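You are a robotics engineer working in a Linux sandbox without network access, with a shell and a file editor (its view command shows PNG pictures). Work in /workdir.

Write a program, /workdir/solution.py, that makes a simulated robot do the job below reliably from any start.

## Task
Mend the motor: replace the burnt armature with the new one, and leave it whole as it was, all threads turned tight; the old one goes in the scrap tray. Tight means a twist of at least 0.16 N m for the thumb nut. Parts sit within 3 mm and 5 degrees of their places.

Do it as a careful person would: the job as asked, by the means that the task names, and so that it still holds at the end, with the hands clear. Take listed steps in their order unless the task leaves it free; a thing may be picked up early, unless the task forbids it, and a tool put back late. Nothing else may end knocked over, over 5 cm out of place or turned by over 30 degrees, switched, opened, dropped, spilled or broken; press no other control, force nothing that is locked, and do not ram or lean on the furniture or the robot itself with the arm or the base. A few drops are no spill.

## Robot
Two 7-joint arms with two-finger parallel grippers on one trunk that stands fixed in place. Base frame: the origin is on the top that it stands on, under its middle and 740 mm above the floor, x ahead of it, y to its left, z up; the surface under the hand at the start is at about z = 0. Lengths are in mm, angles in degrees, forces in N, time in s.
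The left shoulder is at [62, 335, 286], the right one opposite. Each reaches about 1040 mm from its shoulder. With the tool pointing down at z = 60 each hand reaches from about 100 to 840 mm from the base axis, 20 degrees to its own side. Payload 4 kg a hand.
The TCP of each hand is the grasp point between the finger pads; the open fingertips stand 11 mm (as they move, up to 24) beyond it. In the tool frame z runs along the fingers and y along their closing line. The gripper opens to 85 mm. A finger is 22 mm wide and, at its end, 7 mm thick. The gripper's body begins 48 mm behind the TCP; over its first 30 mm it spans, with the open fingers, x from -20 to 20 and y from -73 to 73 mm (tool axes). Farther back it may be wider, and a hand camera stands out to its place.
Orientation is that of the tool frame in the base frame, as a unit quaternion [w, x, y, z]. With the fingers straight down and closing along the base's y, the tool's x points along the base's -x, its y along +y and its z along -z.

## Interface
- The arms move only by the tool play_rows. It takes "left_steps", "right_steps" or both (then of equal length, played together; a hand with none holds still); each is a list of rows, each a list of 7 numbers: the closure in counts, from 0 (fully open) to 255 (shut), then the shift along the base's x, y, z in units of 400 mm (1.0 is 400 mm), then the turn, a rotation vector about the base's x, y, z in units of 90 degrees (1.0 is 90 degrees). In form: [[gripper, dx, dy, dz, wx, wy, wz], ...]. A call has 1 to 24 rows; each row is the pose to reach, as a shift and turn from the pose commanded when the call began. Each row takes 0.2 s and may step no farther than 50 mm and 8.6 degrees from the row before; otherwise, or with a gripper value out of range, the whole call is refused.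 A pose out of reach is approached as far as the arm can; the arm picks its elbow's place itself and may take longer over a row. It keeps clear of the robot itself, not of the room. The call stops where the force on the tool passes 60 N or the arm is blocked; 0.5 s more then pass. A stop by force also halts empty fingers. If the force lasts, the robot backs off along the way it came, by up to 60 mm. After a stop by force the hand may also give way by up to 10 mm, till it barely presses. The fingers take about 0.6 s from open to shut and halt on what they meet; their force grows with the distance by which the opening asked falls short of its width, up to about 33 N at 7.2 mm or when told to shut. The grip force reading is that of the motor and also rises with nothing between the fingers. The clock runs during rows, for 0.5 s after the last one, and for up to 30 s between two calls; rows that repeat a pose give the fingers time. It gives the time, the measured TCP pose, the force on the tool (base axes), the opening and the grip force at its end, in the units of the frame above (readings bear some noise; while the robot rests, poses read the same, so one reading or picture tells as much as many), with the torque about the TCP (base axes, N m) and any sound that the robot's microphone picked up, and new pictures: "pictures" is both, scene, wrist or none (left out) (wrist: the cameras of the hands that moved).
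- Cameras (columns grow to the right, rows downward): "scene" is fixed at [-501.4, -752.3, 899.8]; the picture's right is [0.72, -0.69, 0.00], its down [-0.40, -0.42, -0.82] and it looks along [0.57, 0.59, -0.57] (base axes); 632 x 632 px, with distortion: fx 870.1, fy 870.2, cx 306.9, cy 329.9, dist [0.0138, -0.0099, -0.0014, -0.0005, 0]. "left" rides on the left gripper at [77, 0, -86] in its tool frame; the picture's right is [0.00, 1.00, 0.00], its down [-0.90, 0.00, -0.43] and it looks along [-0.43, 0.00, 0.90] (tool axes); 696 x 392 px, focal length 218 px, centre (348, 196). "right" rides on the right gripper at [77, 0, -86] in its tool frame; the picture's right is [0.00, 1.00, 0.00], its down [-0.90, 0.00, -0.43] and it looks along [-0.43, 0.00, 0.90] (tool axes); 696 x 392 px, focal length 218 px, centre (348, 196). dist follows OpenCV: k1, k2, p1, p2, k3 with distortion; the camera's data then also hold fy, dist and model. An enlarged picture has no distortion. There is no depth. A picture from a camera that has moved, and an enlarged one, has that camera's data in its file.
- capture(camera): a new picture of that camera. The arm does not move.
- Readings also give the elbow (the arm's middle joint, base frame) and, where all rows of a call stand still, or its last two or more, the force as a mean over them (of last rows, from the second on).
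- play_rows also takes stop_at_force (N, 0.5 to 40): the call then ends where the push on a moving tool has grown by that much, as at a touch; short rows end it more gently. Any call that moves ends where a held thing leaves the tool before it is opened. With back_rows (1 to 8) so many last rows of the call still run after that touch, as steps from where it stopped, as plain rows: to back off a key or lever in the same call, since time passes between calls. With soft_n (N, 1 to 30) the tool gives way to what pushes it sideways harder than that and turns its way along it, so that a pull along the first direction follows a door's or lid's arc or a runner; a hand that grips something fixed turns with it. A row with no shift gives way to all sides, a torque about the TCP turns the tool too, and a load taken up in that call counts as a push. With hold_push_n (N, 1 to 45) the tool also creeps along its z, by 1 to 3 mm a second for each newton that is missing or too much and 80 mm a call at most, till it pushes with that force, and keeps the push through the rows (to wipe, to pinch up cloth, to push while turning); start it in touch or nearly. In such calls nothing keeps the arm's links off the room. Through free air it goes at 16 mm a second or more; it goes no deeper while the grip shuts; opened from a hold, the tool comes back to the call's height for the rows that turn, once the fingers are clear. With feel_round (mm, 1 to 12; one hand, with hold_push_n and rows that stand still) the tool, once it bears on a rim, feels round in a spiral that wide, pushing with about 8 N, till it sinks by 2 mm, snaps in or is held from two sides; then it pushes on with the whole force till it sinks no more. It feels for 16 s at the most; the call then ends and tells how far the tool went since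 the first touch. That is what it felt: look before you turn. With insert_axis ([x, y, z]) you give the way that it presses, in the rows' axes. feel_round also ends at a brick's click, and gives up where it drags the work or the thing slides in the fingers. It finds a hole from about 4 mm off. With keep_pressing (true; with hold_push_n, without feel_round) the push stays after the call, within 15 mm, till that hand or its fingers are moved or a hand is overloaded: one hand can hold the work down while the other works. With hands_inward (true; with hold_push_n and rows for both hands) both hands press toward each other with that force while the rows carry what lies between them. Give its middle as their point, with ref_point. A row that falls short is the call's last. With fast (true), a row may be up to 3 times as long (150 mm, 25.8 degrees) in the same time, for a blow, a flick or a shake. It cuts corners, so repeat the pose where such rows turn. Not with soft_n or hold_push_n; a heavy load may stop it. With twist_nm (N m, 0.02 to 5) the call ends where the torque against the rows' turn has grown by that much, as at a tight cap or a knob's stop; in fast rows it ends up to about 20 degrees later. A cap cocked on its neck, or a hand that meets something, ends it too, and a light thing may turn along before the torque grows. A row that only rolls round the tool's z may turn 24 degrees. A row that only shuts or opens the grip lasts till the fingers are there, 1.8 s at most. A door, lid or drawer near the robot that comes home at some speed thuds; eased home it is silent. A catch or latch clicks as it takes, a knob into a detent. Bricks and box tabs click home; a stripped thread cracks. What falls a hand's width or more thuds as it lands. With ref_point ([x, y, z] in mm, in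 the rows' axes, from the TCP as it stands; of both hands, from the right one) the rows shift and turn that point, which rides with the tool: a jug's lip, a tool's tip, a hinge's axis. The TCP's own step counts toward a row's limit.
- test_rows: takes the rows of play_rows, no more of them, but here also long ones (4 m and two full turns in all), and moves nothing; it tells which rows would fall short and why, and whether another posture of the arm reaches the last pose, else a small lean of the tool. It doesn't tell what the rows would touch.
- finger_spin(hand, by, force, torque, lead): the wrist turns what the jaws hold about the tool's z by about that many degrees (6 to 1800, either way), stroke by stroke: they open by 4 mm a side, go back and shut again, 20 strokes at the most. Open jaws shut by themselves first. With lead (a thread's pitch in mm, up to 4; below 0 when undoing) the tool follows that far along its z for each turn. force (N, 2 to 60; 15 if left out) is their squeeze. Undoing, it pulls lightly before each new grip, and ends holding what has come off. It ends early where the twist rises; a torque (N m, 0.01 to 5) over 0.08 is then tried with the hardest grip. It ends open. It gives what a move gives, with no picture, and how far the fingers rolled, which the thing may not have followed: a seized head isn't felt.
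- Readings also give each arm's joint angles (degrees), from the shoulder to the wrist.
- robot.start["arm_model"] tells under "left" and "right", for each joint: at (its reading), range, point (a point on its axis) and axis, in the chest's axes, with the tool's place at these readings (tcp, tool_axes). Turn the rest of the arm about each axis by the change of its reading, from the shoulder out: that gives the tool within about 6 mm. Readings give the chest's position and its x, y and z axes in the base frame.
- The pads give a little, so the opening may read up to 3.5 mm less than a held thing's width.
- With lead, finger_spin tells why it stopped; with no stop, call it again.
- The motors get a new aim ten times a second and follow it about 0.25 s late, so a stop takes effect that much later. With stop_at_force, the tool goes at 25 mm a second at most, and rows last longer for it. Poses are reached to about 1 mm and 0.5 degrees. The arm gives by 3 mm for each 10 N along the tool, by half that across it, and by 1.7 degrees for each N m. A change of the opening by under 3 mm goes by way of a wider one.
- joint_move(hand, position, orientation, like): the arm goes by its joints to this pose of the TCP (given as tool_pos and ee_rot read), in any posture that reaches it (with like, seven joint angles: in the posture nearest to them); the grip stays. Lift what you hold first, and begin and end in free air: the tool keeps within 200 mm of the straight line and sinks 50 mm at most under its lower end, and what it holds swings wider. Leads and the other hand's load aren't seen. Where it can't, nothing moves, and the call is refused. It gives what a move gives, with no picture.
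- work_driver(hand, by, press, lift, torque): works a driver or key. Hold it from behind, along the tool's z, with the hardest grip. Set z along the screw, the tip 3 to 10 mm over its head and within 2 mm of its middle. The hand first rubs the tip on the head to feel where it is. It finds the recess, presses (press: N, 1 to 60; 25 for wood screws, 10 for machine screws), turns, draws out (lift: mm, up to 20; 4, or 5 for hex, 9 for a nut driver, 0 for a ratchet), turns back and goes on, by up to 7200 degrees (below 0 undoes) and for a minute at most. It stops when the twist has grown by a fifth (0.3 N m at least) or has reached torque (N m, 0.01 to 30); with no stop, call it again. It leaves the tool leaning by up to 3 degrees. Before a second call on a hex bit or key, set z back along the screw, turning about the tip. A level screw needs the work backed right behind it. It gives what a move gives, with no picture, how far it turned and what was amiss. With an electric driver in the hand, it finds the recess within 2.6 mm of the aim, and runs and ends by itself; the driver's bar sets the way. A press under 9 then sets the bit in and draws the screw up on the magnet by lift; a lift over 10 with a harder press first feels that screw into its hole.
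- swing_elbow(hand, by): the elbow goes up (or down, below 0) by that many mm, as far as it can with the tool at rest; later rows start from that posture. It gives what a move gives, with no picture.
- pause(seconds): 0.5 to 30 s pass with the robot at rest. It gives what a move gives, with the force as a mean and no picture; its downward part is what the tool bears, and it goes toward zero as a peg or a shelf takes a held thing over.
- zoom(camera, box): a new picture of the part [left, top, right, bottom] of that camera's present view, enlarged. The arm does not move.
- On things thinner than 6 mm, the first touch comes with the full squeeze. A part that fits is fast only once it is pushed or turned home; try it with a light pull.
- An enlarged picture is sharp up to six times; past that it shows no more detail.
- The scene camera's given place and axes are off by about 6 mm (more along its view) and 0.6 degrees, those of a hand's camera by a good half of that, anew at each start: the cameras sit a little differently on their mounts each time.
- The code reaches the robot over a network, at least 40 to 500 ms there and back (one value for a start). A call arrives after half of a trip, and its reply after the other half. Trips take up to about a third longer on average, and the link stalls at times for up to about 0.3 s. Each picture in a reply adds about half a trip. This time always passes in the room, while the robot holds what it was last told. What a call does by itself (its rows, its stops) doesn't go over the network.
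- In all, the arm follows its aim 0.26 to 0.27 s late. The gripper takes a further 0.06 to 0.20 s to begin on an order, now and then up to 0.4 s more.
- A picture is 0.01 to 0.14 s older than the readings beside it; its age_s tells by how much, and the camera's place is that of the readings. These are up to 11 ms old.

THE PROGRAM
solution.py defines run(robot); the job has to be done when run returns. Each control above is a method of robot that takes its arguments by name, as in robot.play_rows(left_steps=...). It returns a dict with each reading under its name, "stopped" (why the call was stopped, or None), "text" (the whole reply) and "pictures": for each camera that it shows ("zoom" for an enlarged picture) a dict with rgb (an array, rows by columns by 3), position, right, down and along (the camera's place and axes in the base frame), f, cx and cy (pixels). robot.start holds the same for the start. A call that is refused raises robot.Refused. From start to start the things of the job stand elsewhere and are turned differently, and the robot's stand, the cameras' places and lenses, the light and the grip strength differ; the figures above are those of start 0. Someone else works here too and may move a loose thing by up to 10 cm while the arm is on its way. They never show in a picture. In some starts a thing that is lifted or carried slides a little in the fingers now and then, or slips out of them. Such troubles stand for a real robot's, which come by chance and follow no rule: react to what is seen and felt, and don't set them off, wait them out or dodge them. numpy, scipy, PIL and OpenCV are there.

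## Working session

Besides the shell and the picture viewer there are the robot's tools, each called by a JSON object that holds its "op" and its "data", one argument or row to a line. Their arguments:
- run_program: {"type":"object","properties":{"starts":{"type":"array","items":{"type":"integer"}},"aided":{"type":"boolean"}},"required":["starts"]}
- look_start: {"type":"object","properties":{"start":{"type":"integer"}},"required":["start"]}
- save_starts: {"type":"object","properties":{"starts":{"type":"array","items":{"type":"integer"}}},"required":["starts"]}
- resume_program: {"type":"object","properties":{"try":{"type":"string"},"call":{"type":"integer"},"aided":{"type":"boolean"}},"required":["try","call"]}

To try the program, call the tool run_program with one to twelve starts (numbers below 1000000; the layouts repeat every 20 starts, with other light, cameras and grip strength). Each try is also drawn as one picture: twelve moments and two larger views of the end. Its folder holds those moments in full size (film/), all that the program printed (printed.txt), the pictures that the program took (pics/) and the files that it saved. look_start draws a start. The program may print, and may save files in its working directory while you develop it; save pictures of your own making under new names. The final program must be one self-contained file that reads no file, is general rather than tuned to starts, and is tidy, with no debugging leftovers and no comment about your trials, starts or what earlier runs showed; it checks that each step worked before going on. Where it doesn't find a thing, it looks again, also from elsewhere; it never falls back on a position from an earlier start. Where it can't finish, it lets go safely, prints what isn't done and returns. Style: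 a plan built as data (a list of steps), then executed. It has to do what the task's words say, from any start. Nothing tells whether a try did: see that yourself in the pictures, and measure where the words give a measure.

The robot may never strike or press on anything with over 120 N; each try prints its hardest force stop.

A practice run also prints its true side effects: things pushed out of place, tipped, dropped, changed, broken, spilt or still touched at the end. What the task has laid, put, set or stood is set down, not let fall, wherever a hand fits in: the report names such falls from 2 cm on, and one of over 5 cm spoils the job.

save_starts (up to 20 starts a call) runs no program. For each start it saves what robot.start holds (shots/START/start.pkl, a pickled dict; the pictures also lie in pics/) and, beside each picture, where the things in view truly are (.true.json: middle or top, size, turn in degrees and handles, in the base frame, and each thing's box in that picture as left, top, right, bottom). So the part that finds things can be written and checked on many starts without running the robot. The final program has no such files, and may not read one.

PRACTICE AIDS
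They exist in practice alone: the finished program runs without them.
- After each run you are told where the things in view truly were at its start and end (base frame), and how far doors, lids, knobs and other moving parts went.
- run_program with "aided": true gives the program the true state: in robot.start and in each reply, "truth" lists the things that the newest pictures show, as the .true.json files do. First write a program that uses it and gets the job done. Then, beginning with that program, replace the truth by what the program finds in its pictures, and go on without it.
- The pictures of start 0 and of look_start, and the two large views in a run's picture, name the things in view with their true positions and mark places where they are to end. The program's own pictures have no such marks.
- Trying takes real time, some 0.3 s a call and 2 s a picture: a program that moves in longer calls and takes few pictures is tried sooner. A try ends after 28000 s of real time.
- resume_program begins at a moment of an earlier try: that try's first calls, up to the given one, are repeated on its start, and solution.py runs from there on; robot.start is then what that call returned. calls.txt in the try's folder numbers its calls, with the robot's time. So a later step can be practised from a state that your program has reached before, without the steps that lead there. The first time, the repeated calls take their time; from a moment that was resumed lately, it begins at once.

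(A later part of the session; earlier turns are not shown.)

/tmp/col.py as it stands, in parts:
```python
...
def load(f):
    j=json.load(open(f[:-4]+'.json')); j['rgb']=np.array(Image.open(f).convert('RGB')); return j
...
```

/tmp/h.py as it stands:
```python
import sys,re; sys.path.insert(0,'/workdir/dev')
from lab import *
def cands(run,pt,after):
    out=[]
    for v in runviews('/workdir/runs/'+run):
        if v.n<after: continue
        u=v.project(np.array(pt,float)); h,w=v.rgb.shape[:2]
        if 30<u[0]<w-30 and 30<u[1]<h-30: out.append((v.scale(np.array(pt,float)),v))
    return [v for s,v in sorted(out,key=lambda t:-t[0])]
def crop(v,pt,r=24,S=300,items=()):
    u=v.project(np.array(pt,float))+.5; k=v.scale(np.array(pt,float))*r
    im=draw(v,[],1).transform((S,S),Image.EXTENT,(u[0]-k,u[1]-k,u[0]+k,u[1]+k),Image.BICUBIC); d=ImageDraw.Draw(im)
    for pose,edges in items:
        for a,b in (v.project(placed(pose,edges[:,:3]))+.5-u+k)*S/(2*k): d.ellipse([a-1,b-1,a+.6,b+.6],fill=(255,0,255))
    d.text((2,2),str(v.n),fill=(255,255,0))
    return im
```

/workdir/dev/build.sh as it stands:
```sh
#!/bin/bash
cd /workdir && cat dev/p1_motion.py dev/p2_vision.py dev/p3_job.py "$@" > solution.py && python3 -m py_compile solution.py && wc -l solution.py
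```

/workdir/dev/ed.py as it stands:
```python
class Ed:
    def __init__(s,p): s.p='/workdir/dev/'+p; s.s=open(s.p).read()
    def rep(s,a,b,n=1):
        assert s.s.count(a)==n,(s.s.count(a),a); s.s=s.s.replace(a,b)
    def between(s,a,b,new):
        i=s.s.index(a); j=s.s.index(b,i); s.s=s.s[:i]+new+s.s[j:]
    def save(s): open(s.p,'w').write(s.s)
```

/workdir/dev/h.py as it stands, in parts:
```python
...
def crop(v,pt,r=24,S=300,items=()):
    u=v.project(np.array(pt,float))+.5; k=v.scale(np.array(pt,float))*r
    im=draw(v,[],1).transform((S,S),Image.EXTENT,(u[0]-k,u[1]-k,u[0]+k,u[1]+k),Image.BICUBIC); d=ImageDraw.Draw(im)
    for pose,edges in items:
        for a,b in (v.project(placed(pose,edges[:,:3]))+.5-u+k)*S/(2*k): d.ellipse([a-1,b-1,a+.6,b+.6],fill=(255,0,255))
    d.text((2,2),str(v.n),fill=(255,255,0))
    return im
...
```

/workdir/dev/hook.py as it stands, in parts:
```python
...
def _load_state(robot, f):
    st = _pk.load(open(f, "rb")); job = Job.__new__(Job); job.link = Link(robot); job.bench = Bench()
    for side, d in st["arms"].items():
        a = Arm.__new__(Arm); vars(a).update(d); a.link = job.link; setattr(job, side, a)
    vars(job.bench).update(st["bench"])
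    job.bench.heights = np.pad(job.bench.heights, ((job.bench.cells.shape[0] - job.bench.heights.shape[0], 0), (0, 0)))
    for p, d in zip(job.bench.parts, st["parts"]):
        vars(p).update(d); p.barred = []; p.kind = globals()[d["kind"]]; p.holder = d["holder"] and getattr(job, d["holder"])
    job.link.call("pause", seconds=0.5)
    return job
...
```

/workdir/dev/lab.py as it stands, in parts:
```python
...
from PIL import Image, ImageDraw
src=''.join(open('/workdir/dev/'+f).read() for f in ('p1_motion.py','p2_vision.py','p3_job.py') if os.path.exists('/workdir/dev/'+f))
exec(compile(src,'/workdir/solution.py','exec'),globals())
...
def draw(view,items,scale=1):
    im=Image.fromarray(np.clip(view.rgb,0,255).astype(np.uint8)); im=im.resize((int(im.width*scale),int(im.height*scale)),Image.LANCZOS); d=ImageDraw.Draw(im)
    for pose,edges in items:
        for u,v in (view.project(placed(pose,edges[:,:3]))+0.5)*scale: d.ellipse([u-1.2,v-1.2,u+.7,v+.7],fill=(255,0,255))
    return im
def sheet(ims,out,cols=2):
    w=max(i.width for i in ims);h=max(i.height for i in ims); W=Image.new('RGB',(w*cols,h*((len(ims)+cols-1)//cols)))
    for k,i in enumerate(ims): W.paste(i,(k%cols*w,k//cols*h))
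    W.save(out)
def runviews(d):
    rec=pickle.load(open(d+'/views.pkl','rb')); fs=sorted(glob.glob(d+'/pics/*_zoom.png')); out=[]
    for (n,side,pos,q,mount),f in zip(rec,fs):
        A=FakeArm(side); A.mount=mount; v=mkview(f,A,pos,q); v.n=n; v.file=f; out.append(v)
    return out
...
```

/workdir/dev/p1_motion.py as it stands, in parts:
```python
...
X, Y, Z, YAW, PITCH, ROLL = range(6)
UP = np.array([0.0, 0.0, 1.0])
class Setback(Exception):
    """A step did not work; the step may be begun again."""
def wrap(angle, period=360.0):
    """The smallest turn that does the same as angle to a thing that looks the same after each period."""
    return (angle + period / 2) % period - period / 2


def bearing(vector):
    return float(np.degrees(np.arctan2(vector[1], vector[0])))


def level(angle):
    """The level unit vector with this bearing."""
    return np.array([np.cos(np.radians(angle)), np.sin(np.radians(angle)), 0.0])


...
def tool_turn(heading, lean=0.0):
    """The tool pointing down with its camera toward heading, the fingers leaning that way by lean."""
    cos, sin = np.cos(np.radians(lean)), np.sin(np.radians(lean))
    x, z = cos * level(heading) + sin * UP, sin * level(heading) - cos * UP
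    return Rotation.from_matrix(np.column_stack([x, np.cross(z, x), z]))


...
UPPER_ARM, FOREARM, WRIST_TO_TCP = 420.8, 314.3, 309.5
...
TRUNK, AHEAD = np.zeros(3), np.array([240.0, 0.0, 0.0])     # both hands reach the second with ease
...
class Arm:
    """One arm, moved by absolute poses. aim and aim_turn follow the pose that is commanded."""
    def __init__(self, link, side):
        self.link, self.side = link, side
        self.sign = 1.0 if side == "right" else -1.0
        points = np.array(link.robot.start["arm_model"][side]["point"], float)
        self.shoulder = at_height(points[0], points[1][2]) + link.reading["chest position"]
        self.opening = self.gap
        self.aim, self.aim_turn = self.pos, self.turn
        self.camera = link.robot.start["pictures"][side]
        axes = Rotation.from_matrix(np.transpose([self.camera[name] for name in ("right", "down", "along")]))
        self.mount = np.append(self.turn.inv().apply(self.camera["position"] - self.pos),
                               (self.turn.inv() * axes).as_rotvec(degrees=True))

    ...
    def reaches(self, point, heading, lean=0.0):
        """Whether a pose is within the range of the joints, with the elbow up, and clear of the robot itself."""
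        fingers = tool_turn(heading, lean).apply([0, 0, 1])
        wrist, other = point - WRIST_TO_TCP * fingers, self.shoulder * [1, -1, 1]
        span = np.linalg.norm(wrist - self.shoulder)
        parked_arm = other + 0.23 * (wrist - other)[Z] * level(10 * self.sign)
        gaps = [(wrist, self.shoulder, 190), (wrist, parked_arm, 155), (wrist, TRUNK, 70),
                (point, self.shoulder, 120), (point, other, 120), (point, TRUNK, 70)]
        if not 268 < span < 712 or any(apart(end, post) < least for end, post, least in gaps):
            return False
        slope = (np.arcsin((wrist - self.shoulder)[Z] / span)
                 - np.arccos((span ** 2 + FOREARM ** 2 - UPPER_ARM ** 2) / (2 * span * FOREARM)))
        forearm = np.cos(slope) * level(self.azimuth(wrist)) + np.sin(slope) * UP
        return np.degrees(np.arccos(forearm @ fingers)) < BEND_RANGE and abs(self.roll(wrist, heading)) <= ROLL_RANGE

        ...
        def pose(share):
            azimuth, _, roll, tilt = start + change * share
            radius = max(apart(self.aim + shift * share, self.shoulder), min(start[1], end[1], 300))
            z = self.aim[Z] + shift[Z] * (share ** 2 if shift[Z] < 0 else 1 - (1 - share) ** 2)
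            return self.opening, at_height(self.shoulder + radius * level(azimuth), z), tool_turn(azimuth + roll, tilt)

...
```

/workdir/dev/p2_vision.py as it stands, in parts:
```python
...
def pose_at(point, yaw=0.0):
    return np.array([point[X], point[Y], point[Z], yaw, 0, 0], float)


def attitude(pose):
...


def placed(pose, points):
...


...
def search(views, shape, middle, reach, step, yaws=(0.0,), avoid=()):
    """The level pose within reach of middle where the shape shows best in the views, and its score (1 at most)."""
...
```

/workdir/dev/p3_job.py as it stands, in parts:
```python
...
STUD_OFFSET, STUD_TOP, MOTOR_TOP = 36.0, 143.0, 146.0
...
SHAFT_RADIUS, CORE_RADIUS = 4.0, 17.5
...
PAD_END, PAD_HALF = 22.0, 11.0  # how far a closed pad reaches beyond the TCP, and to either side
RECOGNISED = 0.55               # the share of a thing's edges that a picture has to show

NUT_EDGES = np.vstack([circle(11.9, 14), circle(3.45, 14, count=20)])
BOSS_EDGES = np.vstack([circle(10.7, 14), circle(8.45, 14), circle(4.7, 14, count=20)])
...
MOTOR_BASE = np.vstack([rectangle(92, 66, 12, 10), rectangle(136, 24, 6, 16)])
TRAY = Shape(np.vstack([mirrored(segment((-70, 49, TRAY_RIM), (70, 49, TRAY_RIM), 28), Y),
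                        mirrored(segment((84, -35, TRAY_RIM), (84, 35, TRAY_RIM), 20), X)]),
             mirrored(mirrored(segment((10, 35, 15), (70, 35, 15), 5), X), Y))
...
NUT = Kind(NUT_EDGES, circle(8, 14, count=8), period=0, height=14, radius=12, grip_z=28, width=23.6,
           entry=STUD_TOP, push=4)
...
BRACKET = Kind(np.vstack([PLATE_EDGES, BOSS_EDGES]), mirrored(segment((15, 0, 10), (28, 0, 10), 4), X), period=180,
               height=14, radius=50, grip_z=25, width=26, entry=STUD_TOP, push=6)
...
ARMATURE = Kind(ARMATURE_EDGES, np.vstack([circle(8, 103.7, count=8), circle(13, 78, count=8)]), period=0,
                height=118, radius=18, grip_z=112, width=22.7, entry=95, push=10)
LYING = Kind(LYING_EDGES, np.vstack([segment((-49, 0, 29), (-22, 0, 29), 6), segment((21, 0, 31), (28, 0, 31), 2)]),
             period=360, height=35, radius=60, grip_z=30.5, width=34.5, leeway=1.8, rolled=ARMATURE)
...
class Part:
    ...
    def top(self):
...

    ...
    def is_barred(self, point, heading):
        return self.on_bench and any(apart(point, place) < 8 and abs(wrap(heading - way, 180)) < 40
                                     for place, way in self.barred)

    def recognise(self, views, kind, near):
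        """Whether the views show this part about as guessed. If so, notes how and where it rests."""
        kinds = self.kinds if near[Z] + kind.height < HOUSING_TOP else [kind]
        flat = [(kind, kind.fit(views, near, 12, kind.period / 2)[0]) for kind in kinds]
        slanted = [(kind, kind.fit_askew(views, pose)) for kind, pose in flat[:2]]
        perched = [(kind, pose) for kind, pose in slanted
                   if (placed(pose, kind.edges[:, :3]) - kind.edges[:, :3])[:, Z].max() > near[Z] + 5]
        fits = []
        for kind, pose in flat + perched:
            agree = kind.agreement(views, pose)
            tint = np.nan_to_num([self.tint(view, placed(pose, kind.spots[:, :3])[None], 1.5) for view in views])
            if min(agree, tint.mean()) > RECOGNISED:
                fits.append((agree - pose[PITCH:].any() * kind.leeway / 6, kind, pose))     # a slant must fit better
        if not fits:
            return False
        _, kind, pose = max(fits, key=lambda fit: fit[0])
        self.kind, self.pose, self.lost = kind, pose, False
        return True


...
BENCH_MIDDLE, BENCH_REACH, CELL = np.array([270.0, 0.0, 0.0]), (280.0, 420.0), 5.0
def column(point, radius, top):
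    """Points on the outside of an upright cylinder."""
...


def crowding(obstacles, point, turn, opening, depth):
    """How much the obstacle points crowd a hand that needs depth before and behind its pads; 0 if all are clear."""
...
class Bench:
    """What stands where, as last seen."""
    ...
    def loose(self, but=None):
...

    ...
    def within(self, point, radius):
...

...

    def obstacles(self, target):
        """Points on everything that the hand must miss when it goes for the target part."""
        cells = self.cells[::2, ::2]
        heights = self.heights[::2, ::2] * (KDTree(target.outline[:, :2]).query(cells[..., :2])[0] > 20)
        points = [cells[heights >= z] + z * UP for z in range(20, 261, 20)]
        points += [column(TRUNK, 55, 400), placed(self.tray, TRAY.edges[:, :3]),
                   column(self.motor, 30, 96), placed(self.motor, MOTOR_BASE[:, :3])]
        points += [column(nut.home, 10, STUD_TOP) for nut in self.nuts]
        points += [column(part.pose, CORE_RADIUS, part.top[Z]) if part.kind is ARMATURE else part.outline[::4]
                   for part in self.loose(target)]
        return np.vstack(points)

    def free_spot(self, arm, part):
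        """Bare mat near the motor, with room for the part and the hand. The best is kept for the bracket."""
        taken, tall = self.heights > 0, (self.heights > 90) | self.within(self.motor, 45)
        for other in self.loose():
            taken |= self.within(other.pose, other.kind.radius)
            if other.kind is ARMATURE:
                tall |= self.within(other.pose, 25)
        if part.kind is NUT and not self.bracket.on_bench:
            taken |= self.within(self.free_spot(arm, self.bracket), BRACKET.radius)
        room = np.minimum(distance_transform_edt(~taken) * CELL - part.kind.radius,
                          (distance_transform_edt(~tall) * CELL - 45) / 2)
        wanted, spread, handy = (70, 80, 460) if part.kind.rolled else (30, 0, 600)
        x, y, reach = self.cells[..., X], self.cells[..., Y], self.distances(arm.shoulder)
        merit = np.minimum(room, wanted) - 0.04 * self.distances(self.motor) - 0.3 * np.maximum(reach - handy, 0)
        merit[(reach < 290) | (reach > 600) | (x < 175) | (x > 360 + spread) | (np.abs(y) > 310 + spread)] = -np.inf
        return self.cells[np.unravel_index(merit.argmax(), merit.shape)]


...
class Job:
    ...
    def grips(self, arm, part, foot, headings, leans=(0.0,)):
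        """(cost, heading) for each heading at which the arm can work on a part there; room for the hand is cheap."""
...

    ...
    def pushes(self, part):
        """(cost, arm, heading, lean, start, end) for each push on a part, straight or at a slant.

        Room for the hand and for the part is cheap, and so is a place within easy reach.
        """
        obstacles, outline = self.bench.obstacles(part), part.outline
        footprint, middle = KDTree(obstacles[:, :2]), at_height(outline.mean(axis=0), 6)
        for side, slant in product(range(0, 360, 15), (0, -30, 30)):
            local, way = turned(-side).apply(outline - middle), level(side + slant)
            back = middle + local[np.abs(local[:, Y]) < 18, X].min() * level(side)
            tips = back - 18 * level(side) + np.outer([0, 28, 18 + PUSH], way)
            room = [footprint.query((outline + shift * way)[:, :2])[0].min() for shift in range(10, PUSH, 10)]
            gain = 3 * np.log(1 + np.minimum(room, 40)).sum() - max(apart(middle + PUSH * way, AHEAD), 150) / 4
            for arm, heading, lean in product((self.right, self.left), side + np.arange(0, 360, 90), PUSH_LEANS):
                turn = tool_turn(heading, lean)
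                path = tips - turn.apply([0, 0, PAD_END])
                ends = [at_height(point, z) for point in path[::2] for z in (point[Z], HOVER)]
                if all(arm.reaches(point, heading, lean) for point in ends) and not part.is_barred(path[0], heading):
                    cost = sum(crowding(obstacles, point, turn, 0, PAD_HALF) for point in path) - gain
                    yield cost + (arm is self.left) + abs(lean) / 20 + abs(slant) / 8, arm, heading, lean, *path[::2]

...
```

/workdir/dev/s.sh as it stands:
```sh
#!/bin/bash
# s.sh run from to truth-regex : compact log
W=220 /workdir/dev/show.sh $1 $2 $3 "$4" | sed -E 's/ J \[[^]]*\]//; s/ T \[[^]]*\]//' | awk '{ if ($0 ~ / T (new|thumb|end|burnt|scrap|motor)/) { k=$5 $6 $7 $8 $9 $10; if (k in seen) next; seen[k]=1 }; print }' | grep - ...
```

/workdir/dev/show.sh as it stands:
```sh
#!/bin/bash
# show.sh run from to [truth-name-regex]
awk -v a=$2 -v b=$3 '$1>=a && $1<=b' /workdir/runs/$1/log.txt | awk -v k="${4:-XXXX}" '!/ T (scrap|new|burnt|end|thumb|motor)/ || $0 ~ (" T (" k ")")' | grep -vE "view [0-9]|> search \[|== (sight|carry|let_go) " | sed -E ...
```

```bash
cd /workdir && dev/show.sh 055_start131 481 546 "XX" | grep -vE "> agree|> askew|== (best_grip|pushes|recover|back_off|take|seat|roll_over|reach_round|unscrew)|!! (take|seat|roll_over|reach_round)" | sed -E 's/ T \[[^]]*\]//' | grep -E "stopped|push|> |==" | cut -c1-130 | head -50; cat > /tmp/v.py <<'EOF'
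import sys; sys.path.insert(0,'/workdir/dev')
from h import *
vs=runviews('/workdir/runs/055_start131')
ims=[]
for v in vs:
    if 481<=v.n<=540:
        x=v.tool_axes[:,0]; print(v.n,v.arm.side,v.tcp.round(),round(bearing(x)))
        ims.append(crop(v,(353,-87,10),60,260))
sheet(ims[:8],'/tmp/a.png',4)
st=pickle.load(open('/workdir/runs/055_start131/state_481.pkl','rb')); H=st['bench']['heights']; c=Bench().cells
i=(c[:,0,0]>=290)&(c[:,0,0]<=450); j=(c[0,:,1]>=-140)&(c[0,:,1]<=-20)
print(c[i,0,0][::2]); 
for k in np.where(j)[0][::3]: print(c[0,k,1],H[i,k][::2].astype(int))
EOF
python3 /tmp/v.py
```

```text
 481 1104.8 == approach ['first nut']
 484 1110.5 == descend ['right', 'first nut', '']
 487 1119.2 == descend ['right', 'first nut', '']
 488 1121.1 r 5 6.0 [352.4, -87.1, 39.1] F [0.2, 0.1, -0.9] gap 39.6 0.0 J [-0, 55, -63, 117, 65, 53, 64] stopped in row 4 (right 
 490 1127.0 == approach ['first nut']
 496 1143.1 == descend ['left', 'first nut', '']
 499 1151.8 == descend ['left', 'first nut', '']
 500 1154.3 l 5 6.0 [352.2, -89.3, 30.6] F [-0.7, -1.3, 1.4] gap 39.4 0.1 J [38, 50, -28, 92, 31, 46, 70] stopped in row 5 (left h
 502 1160.2 == approach ['first nut']
 507 1174.0 == descend ['right', 'first nut', '']
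 510 1182.7 == descend ['right', 'first nut', '']
 511 1184.4 r 5 6.0 [352.1, -86.5, 46.4] F [0, 0, 0.4] gap 39.7 0.0 J [24, 36, -22, 118, 26, 31, 55] stopped in row 2 (right hand)
 513 1190.1 == approach ['first nut']
 518 1203.2 == descend ['left', 'first nut', '']
 521 1211.9 == descend ['left', 'first nut', '']
 522 1214.0 l 5 6.0 [352.6, -88.4, 36.8] F [-0.3, 0.5, -0.5] gap 39.4 0.0 J [41, 48, -23, 92, 25, 45, 30] stopped in row 5 (left h
 524 1220.0 == push_clear ['first nut']
 524 1220.0 push 100.9 left 570 -20 [331.2, -65.3, 26.7] [331.2, -138.3, 26.7]
 527 1240.8 l 17 5.0 [331.1, -66, 40] F [-0.9, -0.5, 1.6] gap 0.0 26.1 J [52, 48, -25, 98, 50, 53, 43] stopped in row 16 (left han
 531 1248.8 == find ['first nut']
 537 1262.3 == push_clear ['first nut']
 537 1262.3 push 150.5 left 555 -20 [338.3, -59.8, 26.7] [319.4, -130.3, 26.7]
 543 1295.3 l 17 5.0 [338.2, -60.2, 40.1] F [-0.9, -0.5, 0.1] gap 0.0 25.5 J [48, 47, -29, 104, 60, 49, 49] stopped in row 16 (lef
481 right [200. -60. 190.] 90
483 right [353. -86. 191.] 165
487 right [353. -87.  46.] 165
495 left [353. -87. 190.] -150
499 left [353. -87.  45.] -150
506 right [352. -86. 189.] 120
510 right [352. -87.  47.] 120
517 left [352. -88. 190.] -105
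521 left [353. -88.  46.] -105
535 right [353. -87. 300.] 10
537 right [353. -88. 300.] 70
[290. 300. 310. 320. 330. 340. 350. 360. 370. 380. 390. 400. 410. 420. 430. 440. 450.]
-140.0 [  0   0   0   0   0   0   0   0   0 260 260 260 260 260 260 260 260]
-125.0 [  0   0   0   0   0   0   0   0   0 260 260 260 260 260 260 260 260]
-110.0 [  0   0   0   0   0   0   0   0   0 240 260 260 260 260 260 260 260]
-95.0 [  0   0   0   0   0   0  20  20 200 220 240 260 260 260 260 260 260]
-80.0 [  0   0   0   0   0   0  20  20 180 200 220 260 260 260 260 260 260]
-65.0 [  0   0   0  20  40  20   0   0 160 180 200 260 260 260 260 260 260]
-50.0 [  0   0   0   0  40   0   0 100 160 180 260 260 260 260 260 260 260]
-35.0 [  0   0   0   0   0   0   0 120 140 160 180 260 260 260 260 260 260]
-20.0 [  0   0   0   0   0   0   0 100 120 140 160 260 260 260 260 260 260]
```

View /tmp/a.png

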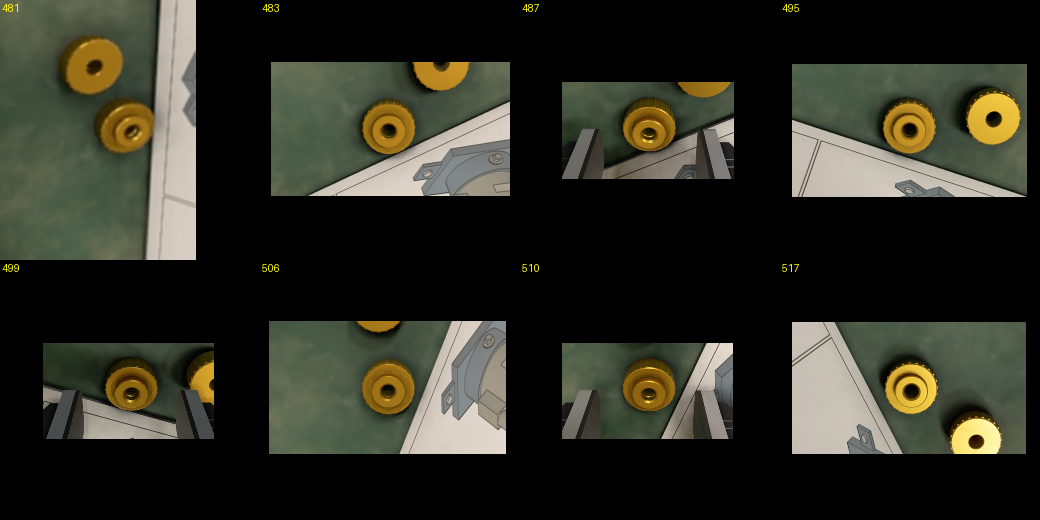

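```bash
cd /workdir && grep -nE "found first nut|> agree|> askew|== find" runs/055_start130/log.txt | awk '$2>70 && $2<130 || ($2>318 && $2<330)' | cut -c1-120 | head -60; cat > /tmp/v.py <<'EOF'
import sys; sys.path.insert(0,'/workdir/dev')
from h import *
vs=runviews('/workdir/runs/055_start130')
ims=[]
for v in vs:
    if 78<=v.n<=112 or 320<=v.n<=328:
        im=draw(v,[],1); im.thumbnail((300,300)); ImageDraw.Draw(im).text((2,2),str(v.n),fill=(255,255,0)); ims.append(im)
sheet(ims[:16],'/tmp/a.png',4)
EOF
python3 /tmp/v.py
```

```text
643:  76  234.3 == find ['first nut']
676:  80  242.7    > askew NUT [199.2, -89.3, 140.5, 95.5, -17.7, 25.0]
677:  80  242.7    > agree NUT [205.2, -92.5, 138.0, 0.0, 0.0, 0.0] 0.27
678:  80  242.7    > agree NUT [199.2, -89.3, 140.5, 95.5, -17.7, 25.0] 0.33
785:  92  278.6    > askew NUT [303.8, 165.6, 0.1, 199.2, 51.3, -21.9]
786:  92  278.6    > askew NUT_FLIPPED [290.0, 151.2, 40.6, 142.0, -7.7, 64.2]
787:  92  278.6    > agree NUT [290.3, 151.3, 4.0, 99.0, 0.0, 0.0] 0.2
788:  92  278.6    > agree NUT_FLIPPED [292.8, 155.6, 4.0, 99.0, 0.0, 0.0] 0.18
789:  92  278.6    > agree NUT_ON_RIM [287.6, 158.1, 4.0, 98.1, 0.0, 0.0] 0.49
790:  92  278.6    > agree NUT_FLIPPED [290.0, 151.2, 40.6, 142.0, -7.7, 64.2] 0.33
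819:  96  284.5    > askew NUT [197.1, 328.2, 10.4, 78.9, -2.9, 33.4]
820:  96  284.5    > askew NUT_FLIPPED [199.3, 327.2, 16.9, 155.0, -39.9, 14.3]
821:  96  284.5    > agree NUT [203.3, 327.0, 0.0, 0.0, 0.0, 0.0] 0.18
822:  96  284.5    > agree NUT_FLIPPED [204.0, 327.3, 0.0, 0.0, 0.0, 0.0] 0.09
823:  96  284.5    > agree NUT_ON_RIM [205.0, 328.2, 0.0, 28.5, 0.0, 0.0] 0.26
824:  96  284.5    > agree NUT [197.1, 328.2, 10.4, 78.9, -2.9, 33.4] 0.16
825:  96  284.5    > agree NUT_FLIPPED [199.3, 327.2, 16.9, 155.0, -39.9, 14.3] 0.21
854: 100  291.8    > askew NUT [217.1, 332.6, 0.7, 2.8, -49.0, 6.6]
855: 100  291.8    > askew NUT_FLIPPED [200.0, 325.4, 5.4, 77.6, 52.9, 24.2]
856: 100  291.8    > agree NUT [202.8, 326.9, 0.0, 0.0, 0.0, 0.0] 0.11
857: 100  291.8    > agree NUT_FLIPPED [205.2, 326.8, 0.0, 0.0, 0.0, 0.0] 0.08
858: 100  291.8    > agree NUT_ON_RIM [190.6, 324.1, 0.0, -88.0, 0.0, 0.0] 0.21
859: 100  291.8    > agree NUT_FLIPPED [200.0, 325.4, 5.4, 77.6, 52.9, 24.2] 0.21
892: 104  300.5    > askew NUT [365.8, 265.1, 18.6, 170.4, -89.3, 9.4]
893: 104  300.5    > askew NUT_FLIPPED [356.4, 276.2, 5.2, 293.5, -46.7, -5.5]
894: 104  300.5    > agree NUT [368.2, 274.5, 0.0, 114.0, 0.0, 0.0] 0.15
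895: 104  300.5    > agree NUT_FLIPPED [371.8, 277.7, 0.0, 114.0, 0.0, 0.0] 0.14
896: 104  300.5    > agree NUT_ON_RIM [373.3, 261.6, 0.0, -0.9, 0.0, 0.0] 0.25
897: 104  300.5    > agree NUT [365.8, 265.1, 18.6, 170.4, -89.3, 9.4] 1.0
898: 104  300.5    > agree NUT_FLIPPED [356.4, 276.2, 5.2, 293.5, -46.7, -5.5] 0.31
899: 104  300.5    found first nut NUT [365.8, 265.1, 18.6, 170.4, -89.3, 9.4]
2842: 320  790.5 == find ['first nut']
2898: 327  807.3    > askew NUT [339.7, 260.5, 6.8, 176.7, 80.3, 9.5]
2899: 327  807.3    > askew NUT_FLIPPED [337.6, 259.3, -4.0, 165.0, 59.7, 6.2]
2900: 327  807.3    > agree NUT [354.1, 251.3, 0.0, 170.4, 0.0, 0.0] 0.0
2901: 327  807.3    > agree NUT_FLIPPED [354.4, 253.4, 0.0, 170.4, 0.0, 0.0] 0.0
2902: 327  807.3    > agree NUT_ON_RIM [355.9, 254.7, 0.0, 73.7, 0.0, 0.0] 0.0
2903: 327  807.3    > agree NUT [339.7, 260.5, 6.8, 176.7, 80.3, 9.5] 0.67
2904: 327  807.3    found first nut NUT [339.7, 260.5, 6.8, 176.7, 80.3, 9.5]
```

View /tmp/a.png

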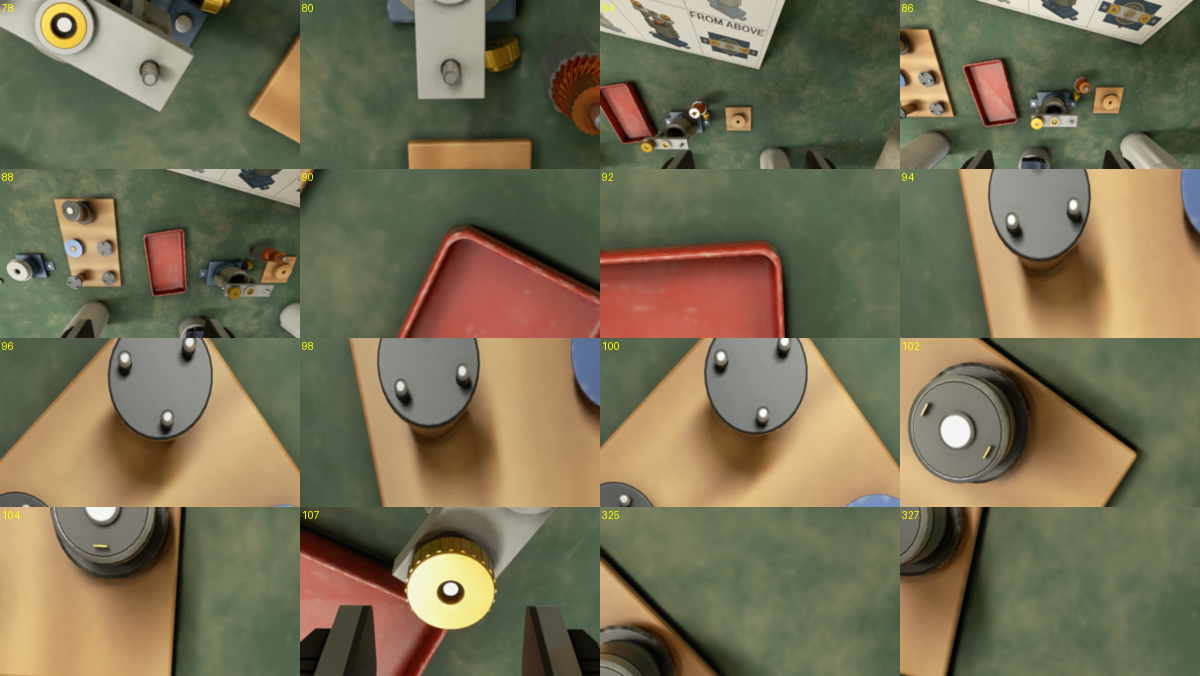

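```bash
cd /workdir && python3 - <<'EOF'
import sys; sys.path.insert(0,'dev')
from ed import Ed
e=Ed('p1_motion.py')
e.rep('''        self.opening = self.gap
''','''        self.other_shoulder = self.shoulder * [1, -1, 1]
        self.opening = self.gap
''')
e.rep('wrist, other = point - WRIST_TO_TCP * fingers, self.shoulder * [1, -1, 1]','wrist, other = point - WRIST_TO_TCP * fingers, self.other_shoulder')
e.save()
e=Ed('p3_job.py')
# tilt limit
e.rep('''        perched = [(kind, pose) for kind, pose in slanted
                   if (placed(pose, kind.edges[:, :3]) - kind.edges[:, :3])[:, Z].max() > near[Z] + 5]
''','''        perched = [(kind, pose) for kind, pose in slanted if attitude(pose).apply(UP)[Z] > STEEPEST
                   and (placed(pose, kind.edges[:, :3]) - kind.edges[:, :3])[:, Z].max() > near[Z] + 5]
''')
e.rep('''RECOGNISED = 0.55               # the share of a thing's edges that a picture has to show
''','''RECOGNISED = 0.55               # the share of a thing's edges that a picture has to show
STEEPEST = 0.55                 # the cosine of the slant beyond which a ring looks like any straight edge
''')
e.between('    def obstacles(self, target):','    def free_spot(','''    def motor_points(self):
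        return np.vstack([column(self.motor, 30, 96), placed(self.motor, MOTOR_BASE[:, :3]),
                          *(column(nut.home, 10, STUD_TOP) for nut in self.nuts)])

    def obstacles(self, target):
        """Points on everything that the hand must miss when it goes for the target part.

        The views leave heights too great at the edges of things, where they are taken to slope.
        """
        cells, outline = self.cells[::2, ::2], target.outline[:, :2]
        heights = np.minimum(self.heights, 15 + 2 * CELL * distance_transform_edt(self.heights > 1))[::2, ::2]
        own = KDTree(np.vstack([outline, (outline + outline.mean(axis=0)) / 2]))
        heights *= own.query(cells[..., :2])[0] > 7 + target.kind.height / 8
        points = [cells[heights >= z] + z * UP for z in range(20, 261, 20)]
        points += [column(TRUNK, 55, 400), placed(self.tray, TRAY.edges[:, :3]), self.motor_points()]
        points += [column(part.pose, CORE_RADIUS, part.top[Z]) if part.kind is ARMATURE else part.outline[::4]
                   for part in self.loose(target)]
        return np.vstack(points)

''')
e.rep('''        merit[(reach < 290) | (reach > 600) | (x < 175) | (x > 360 + spread) | (np.abs(y) > 310 + spread)] = -np.inf
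''','''        merit[(reach < 290) | (reach > 600) | self.within(arm.other_shoulder, 255)] = -np.inf
        merit[(x < 175) | (x > 360 + spread) | (np.abs(y) > 310 + spread)] = -np.inf
''')
e.rep('abs(wrap(heading - way, 180)) < 40','abs(wrap(heading - way, 180)) < 50')
e.rep('''        obstacles, outline = self.bench.obstacles(part), part.outline
        footprint''','''        obstacles, outline = np.vstack([self.bench.obstacles(part), *[self.bench.motor_points()] * 5]), part.outline
        footprint''')
e.rep('product(range(0, 360, 15), (0, -30, 30))','product(range(0, 360, 15), (0, -25, 25) if part.kind.radius > 30 else (0,))')
e.rep('for each push on a part, straight or at a slant.','for each push on a part; a long one may be pushed at a slant.')
e.rep('Room for the hand and for the part is cheap, and so is a place within easy reach.','Room for the hand, most of all by the motor, and for the part is cheap, and so is a place within easy reach.')
e.save()
e=Ed('hook.py')
e.rep('a.link = job.link; setattr','a.link = job.link; a.other_shoulder = a.shoulder * [1, -1, 1]; setattr')
e.save()
EOF
cat > dev/plan.py <<'EOF'
import sys; sys.path.insert(0,'/workdir/dev')
from lab import *
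def load(f):
    st=pickle.load(open('/workdir/runs/'+f+'.pkl','rb')); job=Job.__new__(Job); job.bench=Bench()
    for side,d in st["arms"].items():
        a=Arm.__new__(Arm); vars(a).update(d); a.other_shoulder=a.shoulder*[1,-1,1]; setattr(job,side,a)
    vars(job.bench).update(st["bench"])
    job.bench.heights=np.pad(job.bench.heights,((job.bench.cells.shape[0]-job.bench.heights.shape[0],0),(0,0)))
    for p,d in zip(job.bench.parts,st["parts"]):
        vars(p).update(d); p.barred=[]; p.kind=globals()[d["kind"]]; p.holder=d["holder"] and getattr(job,d["holder"])
    return job
def show(job,part,n=4):
    hs=part.pose[YAW]+np.arange(0,360,15 if not part.kind.period else 180)
    g=sorted((round(c,1),a.side,round(wrap(h))) for a in (job.right,job.left) for c,h in job.grips(a,part,part.pose,hs)); print(' grips',g[:6])
    import time; t=time.time()
    for c,a,h,l,s,e in sorted(job.pushes(part),key=lambda p:p[0])[:n]: print('  push',round(c,1),a.side,round(wrap(h)),l,s.round(),'way',round(bearing(e-s)))
    print('  t',round(time.time()-t,1))
EOF
cat > /tmp/v.py <<'EOF'
import sys; sys.path.insert(0,'/workdir/dev')
from plan import *
print('131 nut at leaflet (foot dir 101)'); j=load('055_start131/state_481'); show(j,j.bench.nuts[0])
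print('127 nut by motor'); j=load('055_start127/state_563'); p=j.bench.nuts[0]; p.pose=pose_at([258,56.5,0]); show(j,p)
print('117 bracket at leaflet (dir 106)'); j=load('049_start117/state_255'); show(j,j.bench.bracket)
print('115'); j=load('043_start115/state_391'); print(j.bench.bracket.pose, j.bench.motor, j.bench.tray); show(j,j.bench.bracket)
EOF
python3 /tmp/v.py
```

```text
131 nut at leaflet (foot dir 101)
 grips [(np.float64(31.5), 'left', -165), (np.float64(32.2), 'left', -180), (np.float64(45.5), 'left', -150), (np.float64(46.7), 'right', 165), (np.float64(65.1), 'left', -135), (np.float64(67.0), 'right', 150)]
  push 46.0 right 0 20 [345. -57.  27.] way -90
  push 47.0 left 0 20 [345. -57.  27.] way -90
  push 49.3 right -15 20 [353. -56.  27.] way -105
  push 50.3 left -15 20 [353. -56.  27.] way -105
  t 2.1
127 nut by motor
 grips [(np.float64(20.7), 'left', 0), (np.float64(20.8), 'right', 0), (np.float64(31.4), 'left', 15), (np.float64(31.4), 'right', 15), (np.float64(61.4), 'left', -15), (np.float64(61.5), 'right', -15)]
  push 0.0 right 0 -20 [266.  27.  27.] way 90
  push 1.0 left 0 -20 [266.  27.  27.] way 90
  push 2.1 right 0 -20 [266.  86.  27.] way -90
  push 3.1 left 0 -20 [266.  86.  27.] way -90
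  t 1.2
117 bracket at leaflet (dir 106)
 grips [(np.float64(126.6), 'left', -73), (np.float64(126.7), 'right', 107), (np.float64(126.9), 'right', -73)]
  push -2.4 left 30 40 [432. -67.  23.] way 145
  push -2.2 left -165 -20 [420. -67.  27.] way 130
  push -1.3 right 15 20 [420. -67.  27.] way 130
  push -0.3 left 15 20 [420. -67.  27.] way 130
  t 5.0
115
[269.64  34.15   0.   -65.66   0.     0.  ] [199.94  40.01   0.    90.09   0.     0.  ] [350.  28.   0. 102.   0.   0.]
 grips [(np.float64(115.1), 'left', -66), (np.float64(115.3), 'right', -66), (np.float64(128.9), 'right', 114)]
  push 40.4 right 30 -20 [309. -19.  27.] way 95
  push 41.4 left 30 -20 [309. -19.  27.] way 95
  push 41.4 left -150 20 [309. -19.  27.] way 95
  push 46.1 right 15 -20 [259.  99.  27.] way -50
  t 3.8
```

```bash
cd /workdir && python3 - <<'EOF'
import sys; sys.path.insert(0,'dev')
from ed import Ed
e=Ed('t_res.py')
e.rep(''' 557.9:''',''' 1104.8: ("055_start131/state_481", [], "set the first nut on its stud", "tighten the first nut"),
 1496.8: ("055_start127/state_563", ["first"], "set the first nut on its stud", "tighten the first nut"),
 557.9:''')
e.save()
EOF
grep -E " 1104.8 " runs/055_start131/calls.txt | head -1; grep -E " 1496.8 " runs/055_start127/calls.txt | head -1; dev/build.sh dev/hook.py dev/t_res.py
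```

```text
495 1104.8 s play_rows
625 1496.8 s play_rows
1565 solution.py
```

{"op": "resume_program", "data": {
  "try": "055_start131",
  "call": 495,
  "aided": true
}}

```text
start 131: the program ran to its end; ended at 1496 s after 184 calls; force stops 0; side effects: none; picture: runs/056_start131/film.png
truly, at the start (base frame, mm): new armature middle [142.0, -79.0, 59.0], turned -144.0 degrees; end bracket middle [200.0, -60.0, 129.0], turned -90.0 degrees; thumb nut middle [200.0, -24.0, 139.0], turned -90.0 degrees; thumb nut middle [200.0, -96.0, 139.0], turned -90.0 degrees; burnt armature middle [200.0, -60.0, 75.0], turned -90.0 degrees; scrap tray top [132.0, 119.0, 4.0], turned -75.0 degrees; motor leaflet middle [481.0, -169.0, 133.0], turned -79.0 degrees; wooden armature block middle [210.0, -215.0, 14.0], turned -90.0 degrees; drill motor middle [350.0, 305.0, 53.0], turned 90.0 degrees; planet carrier middle [270.0, 265.0, 28.0], turned 140.0 degrees
truly, at the end (base frame, mm): new armature middle [200.0, -60.0, 75.0], turned 146.0 degrees; end bracket middle [200.0, -59.0, 129.0], turned -90.0 degrees; thumb nut middle [332.0, -58.0, 12.0], turned -127.0 degrees; thumb nut middle [200.0, -96.0, 145.0], turned -5.0 degrees; burnt armature middle [141.0, 123.0, 21.0], turned 95.0 degrees; scrap tray top [132.0, 119.0, 4.0], turned -75.0 degrees; wooden armature block middle [210.0, -215.0, 14.0], turned -90.0 degrees; scrap tray middle [132.0, 119.0, 14.0], turned -75.0 degrees; motor leaflet middle [481.0, -169.0, 133.0], turned -79.0 degrees; gearbox leaflet middle [549.0, 480.0, 133.0], turned -90.0 degrees; drill motor middle [350.0, 305.0, 53.0], turned 90.0 degrees; planet carrier middle [270.0, 265.0, 28.0], turned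 140.0 degrees; thrust washer middle [270.0, 345.0, 27.0], turned 90.0 degrees; wooden parts board middle [270.0, 305.0, 28.0], turned -90.0 degrees; ring gear middle [335.0, 605.0, 22.0], turned 90.0 degrees; output spindle middle [190.0, 345.0, 43.0], turned 90.0 degrees
set the first nut on its stud: the first nut is not where it was
set the first nut on its stud True
```

{"op": "resume_program", "data": {
  "try": "055_start127",
  "call": 625,
  "aided": true
}}

```text
start 127: the program ran to its end; ended at 1735 s after 101 calls; force stops 0; side effects: none; picture: runs/057_start127/film.png
truly, at the start (base frame, mm): new armature middle [296.0, -142.0, 59.0], turned -45.0 degrees; end bracket middle [200.0, 40.0, 129.0], turned -90.0 degrees; thumb nut middle [200.0, 76.0, 139.0], turned -90.0 degrees; thumb nut middle [200.0, 4.0, 139.0], turned -90.0 degrees; burnt armature middle [200.0, 40.0, 75.0], turned -90.0 degrees; scrap tray top [225.0, 220.0, 4.0], turned -89.0 degrees; drill motor middle [350.0, 405.0, 53.0], turned 90.0 degrees; motor leaflet middle [552.0, 56.0, 133.0], turned -87.0 degrees; planet carrier middle [270.0, 365.0, 28.0], turned 140.0 degrees; scrap tray middle [225.0, 220.0, 14.0], turned -89.0 degrees; wooden parts board middle [270.0, 405.0, 28.0], turned -90.0 degrees; thrust washer middle [270.0, 445.0, 27.0], turned 90.0 degrees; planet carrier middle [190.0, 365.0, 28.0], turned 115.0 degrees; wooden armature block middle [210.0, -115.0, 14.0], turned -90.0 degrees; output spindle middle [190.0, 445.0, 43.0], turned 90.0 degrees; gearbox leaflet middle [548.0, 580.0, 133.0], turned -90.0 degrees
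truly, at the end (base frame, mm): new armature middle [200.0, 40.0, 75.0], turned -80.0 degrees; end bracket middle [199.0, 40.0, 129.0], turned -90.0 degrees; thumb nut middle [345.0, -258.0, 7.0], turned -30.0 degrees; thumb nut middle [200.0, 4.0, 145.0], turned 113.0 degrees; burnt armature middle [234.0, 215.0, 21.0], turned 91.0 degrees; scrap tray top [225.0, 220.0, 4.0], turned -89.0 degrees; wooden armature block middle [203.0, -129.0, 14.0], turned -97.0 degrees; scrap tray middle [225.0, 220.0, 14.0], turned -89.0 degrees; drill motor middle [350.0, 405.0, 53.0], turned 90.0 degrees; gearbox leaflet middle [548.0, 580.0, 133.0], turned -90.0 degrees; motor leaflet middle [552.0, 56.0, 133.0], turned -87.0 degrees; planet carrier middle [190.0, 365.0, 28.0], turned 115.0 degrees; planet carrier middle [270.0, 365.0, 28.0], turned 140.0 degrees; thrust washer middle [270.0, 445.0, 27.0], turned 90.0 degrees; wooden parts board middle [270.0, 405.0, 28.0], turned -90.0 degrees; output spindle middle [190.0, 445.0, 43.0], turned 90.0 degrees
set the first nut on its stud: the hand met something at the first nut
set the first nut on its stud: the hand met something at the first nut
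set the first nut on its stud: the hand met something at the first nut
set the first nut on its stud: the first nut had to be pushed clear first
set the first nut on its stud True
```

```bash
cd /workdir; for r in 056_start131 057_start127; do echo == $r; C=150 dev/s.sh $r 0 400 "XX" | grep -E "!!|found| push |stopped in|== (lay_aside|roll_over)" | head -30 | cut -c1-110; done
```

```text
== 056_start131
 2 1108.1 == roll_over ['first nut']
 17 1140.2 == lay_aside ['first nut']
 22 1151.2 l 19 3.0 [289.5, 30.2, 26.1] F [0.4, 0.3, 0.3] gap 23.0 31.2 stopped in row 16 (left hand): the for
 37 1182.8 == lay_aside ['first nut']
 42 1192.8 r 19 3.0 [290, 30, 26.1] F [-0.6, 0, 0.3] gap 24.3 31.9 stopped in row 15 (right hand): the force o
 55 1226.8 r 14 3.0 [287.9, 39.1, 25.5] F [-1.1, 0.6, 0] gap 23.9 31.9 stopped in row 12 (right hand): the for
 63 1240.7 found first nut NUT_ON_RIM [294.5, 20.4, 0, 102.3, 0, 0]
 63 1240.7 == roll_over ['first nut']
 69 1254.2 !! sight Setback('the first nut is not where it was')
 107 1348.9 found first nut NUT_ON_RIM [338.8, 54, 0, 25.5, 0, 0]
 107 1348.9 == roll_over ['first nut']
 120 1372.6 == lay_aside ['first nut']
 125 1384.1 r 19 3.0 [285.5, 70.2, 28.8] F [-0.4, 0, 0.8] gap 23.5 32.0 stopped in row 16 (right hand): the fo
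 138 1406.0 == lay_aside ['first nut']
 143 1415.3 r 19 3.0 [285.3, 70.1, 28.1] F [0.5, 0.1, 0.2] gap 24.0 31.3 stopped in row 15 (right hand): the f
 156 1448.9 r 14 3.0 [286.7, 80.1, 25.3] F [0.6, 0.6, 1] gap 23.7 31.8 stopped in row 12 (right hand): the for
 164 1462.9 found first nut NUT [289.9, 68.1, 0, 106.1, 0, 0]
 181 1493.4 r 9 4 [200, -96.1, 165.9] F [0.4, -0.7, 0.8] gap 24.1 32.4 stopped in row 7 (right hand): the forc
== 057_start127
 33 1573.7 found first nut NUT [258.1, 56.4, 0, 230.5, 0, 0]
 38 1589.0 r 12 6.0 [258.8, 56.6, 52.4] F [0.2, 0.5, 0.8] gap 39.8 0.1 stopped in row 12 (right hand): the for
 38 1589.0 !! descend Setback('the hand met something at the first nut')
 44 1603.9 r 24 6.0 [259.5, 55.5, 108.2] F [0.7, -1.3, 0.9] gap 39.8 0.5 stopped in row 23 (right hand): the f
 44 1603.9 !! descend Setback('the hand met something at the first nut')
 50 1619.8 r 24 6.0 [259.8, 56.4, 109.1] F [1.7, -1, 1.9] gap 39.8 0.1 stopped in row 23 (right hand): the for
 50 1619.8 !! descend Setback('the hand met something at the first nut')
 52 1624.3 push -3.5 right 375 -20 [257.9, 87, 26.7] [276.8, 16.5, 26.7]
 58 1647.6 !! take Setback('the first nut had to be pushed clear first')
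 76 1694.1 found first nut NUT [267.9, -8.6, 0, 230.5, 0, 0]
 98 1732.1 r 9 4 [199.9, 3.7, 166.7] F [1, 0.4, 0.2] gap 23.1 33.1 stopped in row 8 (right hand): the force on
```

```bash
cd /workdir; cat > /tmp/v.py <<'EOF'
import sys; sys.path.insert(0,'/workdir/dev')
from plan import *
j=load('055_start127/state_563'); b=j.bench
def best(kind,pt,hs,depth=PAD_HALF): return min(round(crowding(b.motor_points(),np.array([*pt,kind.grip_z]),tool_turn(h),kind.opening,depth),1) for h in hs)
for ang in (0,20,45,70,90):
    print('ang',ang,'nut',[(d,best(NUT,b.motor[:2]+d*level(ang)[:2],range(0,360,15))) for d in (58,64,70,76,82,90,100)])
for ang in (0,45,90):
    print('ang',ang,'arm',[(d,best(ARMATURE,b.motor[:2]+d*level(ang)[:2],range(0,360,15))) for d in (52,58,64,70,76,90)])
print('lying along',[(d,best(LYING,b.motor[:2]+[d,0],(90,270))) for d in (60,70,80,90,100,110,120)])
print('lying end-on',[(d,best(LYING,b.motor[:2]+[d,0],(0,))) for d in (80,90,100,110)])
print('bracket along',[(d,best(BRACKET,b.motor[:2]+[d,0],(90,270))) for d in (60,70,80,90,100,110,120)])
EOF
python3 /tmp/v.py
# motor distance of grips that were felt out on the bench, met or not
python3 - <<'EOF'
import glob,re,ast,numpy as np
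rows=[]
for f in sorted(glob.glob('/workdir/runs/0[45]*/log.txt')):
    L=[l for l in open(f) if ' T ' not in l[:26]]
    m=[l for l in L if '> fit_mount' in l]
    if not m: continue
    mot=ast.literal_eval(m[-1].split('fit_mount')[1])[1]
    for i,l in enumerate(L):
        if '== shut_on' in l or "!! descend Setback('the hand met" in l:
            p=[x for x in L[max(0,i-6):i] if 'play_' in x]
            if not p: continue
            pos=ast.literal_eval(re.search(r'(\[[-0-9., ]+\]) F',p[-1]).group(1)); d=np.subtract(pos[:2],mot[:2])
            if 45<np.hypot(*d)<115 and not('new arm' in l and pos[2]>105 and 'shut' in l): rows.append((round(np.hypot(*d)),d.round().tolist(),'MET' if '!!' in l else 'ok',re.findall(r'nut|bracket|armature',l)[0],pos[2],f.split('/')[3]))
for r in sorted(rows): print(*r)
EOF
```

```text
ang 0 nut [(58, 20.7), (64, 10.1), (70, 5.9), (76, 1.7), (82, 0.2), (90, 0.0), (100, 0.0)]
ang 20 nut [(58, 34.2), (64, 15.8), (70, 7.8), (76, 1.9), (82, 0.3), (90, 0.0), (100, 0.0)]
ang 45 nut [(58, 75.4), (64, 52.0), (70, 29.6), (76, 10.7), (82, 2.0), (90, 0.0), (100, 0.0)]
ang 70 nut [(58, 114.6), (64, 96.4), (70, 70.2), (76, 45.3), (82, 25.6), (90, 4.4), (100, 0.0)]
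ang 90 nut [(58, 124.7), (64, 104.6), (70, 81.9), (76, 56.8), (82, 36.8), (90, 10.5), (100, 0.3)]
ang 0 arm [(52, 1.6), (58, 0.4), (64, 0.0), (70, 0.0), (76, 0.0), (90, 0.0)]
ang 45 arm [(52, 6.6), (58, 2.5), (64, 1.2), (70, 0.7), (76, 0.3), (90, 0.0)]
ang 90 arm [(52, 39.5), (58, 27.8), (64, 16.9), (70, 6.8), (76, 2.3), (90, 0.5)]
lying along [(60, 156.7), (70, 123.1), (80, 77.2), (90, 23.8), (100, 7.2), (110, 1.2), (120, 0.0)]
lying end-on [(80, 0.5), (90, 0.0), (100, 0.0), (110, 0.0)]
bracket along [(60, 165.9), (70, 128.4), (80, 81.6), (90, 24.0), (100, 8.3), (110, 1.4), (120, 0.0)]
58 [50.0, 28.0] MET nut 114.1 055_start127
58 [51.0, 28.0] MET nut 113.1 055_start127
58 [51.0, 29.0] MET nut 52.2 055_start127
59 [53.0, 27.0] MET nut 72.9 055_start127
59 [58.0, 15.0] MET nut 112.7 055_start127
60 [58.0, 16.0] MET nut 52.4 055_start127
62 [60.0, 16.0] MET nut 86.4 055_start127
62 [60.0, 17.0] MET nut 62.1 055_start127
63 [56.0, -29.0] MET armature 99.8 055_start127
67 [25.0, -63.0] MET nut 60.5 055_start130
70 [69.0, 14.0] MET bracket 63.9 043_start115
71 [69.0, 15.0] MET bracket 63.9 043_start115
72 [70.0, 14.0] MET bracket 63.5 043_start115
76 [55.0, -51.0] MET armature 118.2 055_start127
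76 [76.0, 4.0] MET bracket 51.4 043_start115
81 [38.0, -72.0] MET armature 120.2 055_start127
83 [67.0, 50.0] MET bracket 75.3 055_start129
87 [86.0, -17.0] MET bracket 51.7 043_start115
88 [-69.0, 54.0] ok armature 30.9 055_start131
88 [86.0, -18.0] MET bracket 51.8 043_start115
88 [86.0, -17.0] MET bracket 51.8 043_start115
88 [86.0, -17.0] MET bracket 51.9 043_start115
89 [10.0, -89.0] MET armature 120.1 049_start118
92 [85.0, -36.0] ok nut 28.1 055_start130
92 [85.0, -35.0] ok nut 28.1 055_start130
96 [-87.0, -41.0] ok armature 29.7 048_start120
99 [-43.0, 90.0] ok armature 31.1 043_start113
107 [77.0, -74.0] MET armature 42.7 043_start115
107 [98.0, -41.0] ok nut 25.2 055_start128
107 [100.0, -40.0] ok nut 25.7 055_start128
109 [106.0, 24.0] ok bracket 23.9 055_start130
110 [105.0, -34.0] ok bracket 25.6 055_start127
112 [-3.0, 112.0] ok nut 32.4 049_start118
112 [107.0, -32.0] ok bracket 24.2 055_start127
115 [-52.0, -102.0] ok armature 30.8 055_start125
115 [108.0, 38.0] ok bracket 26.0 055_start129
```

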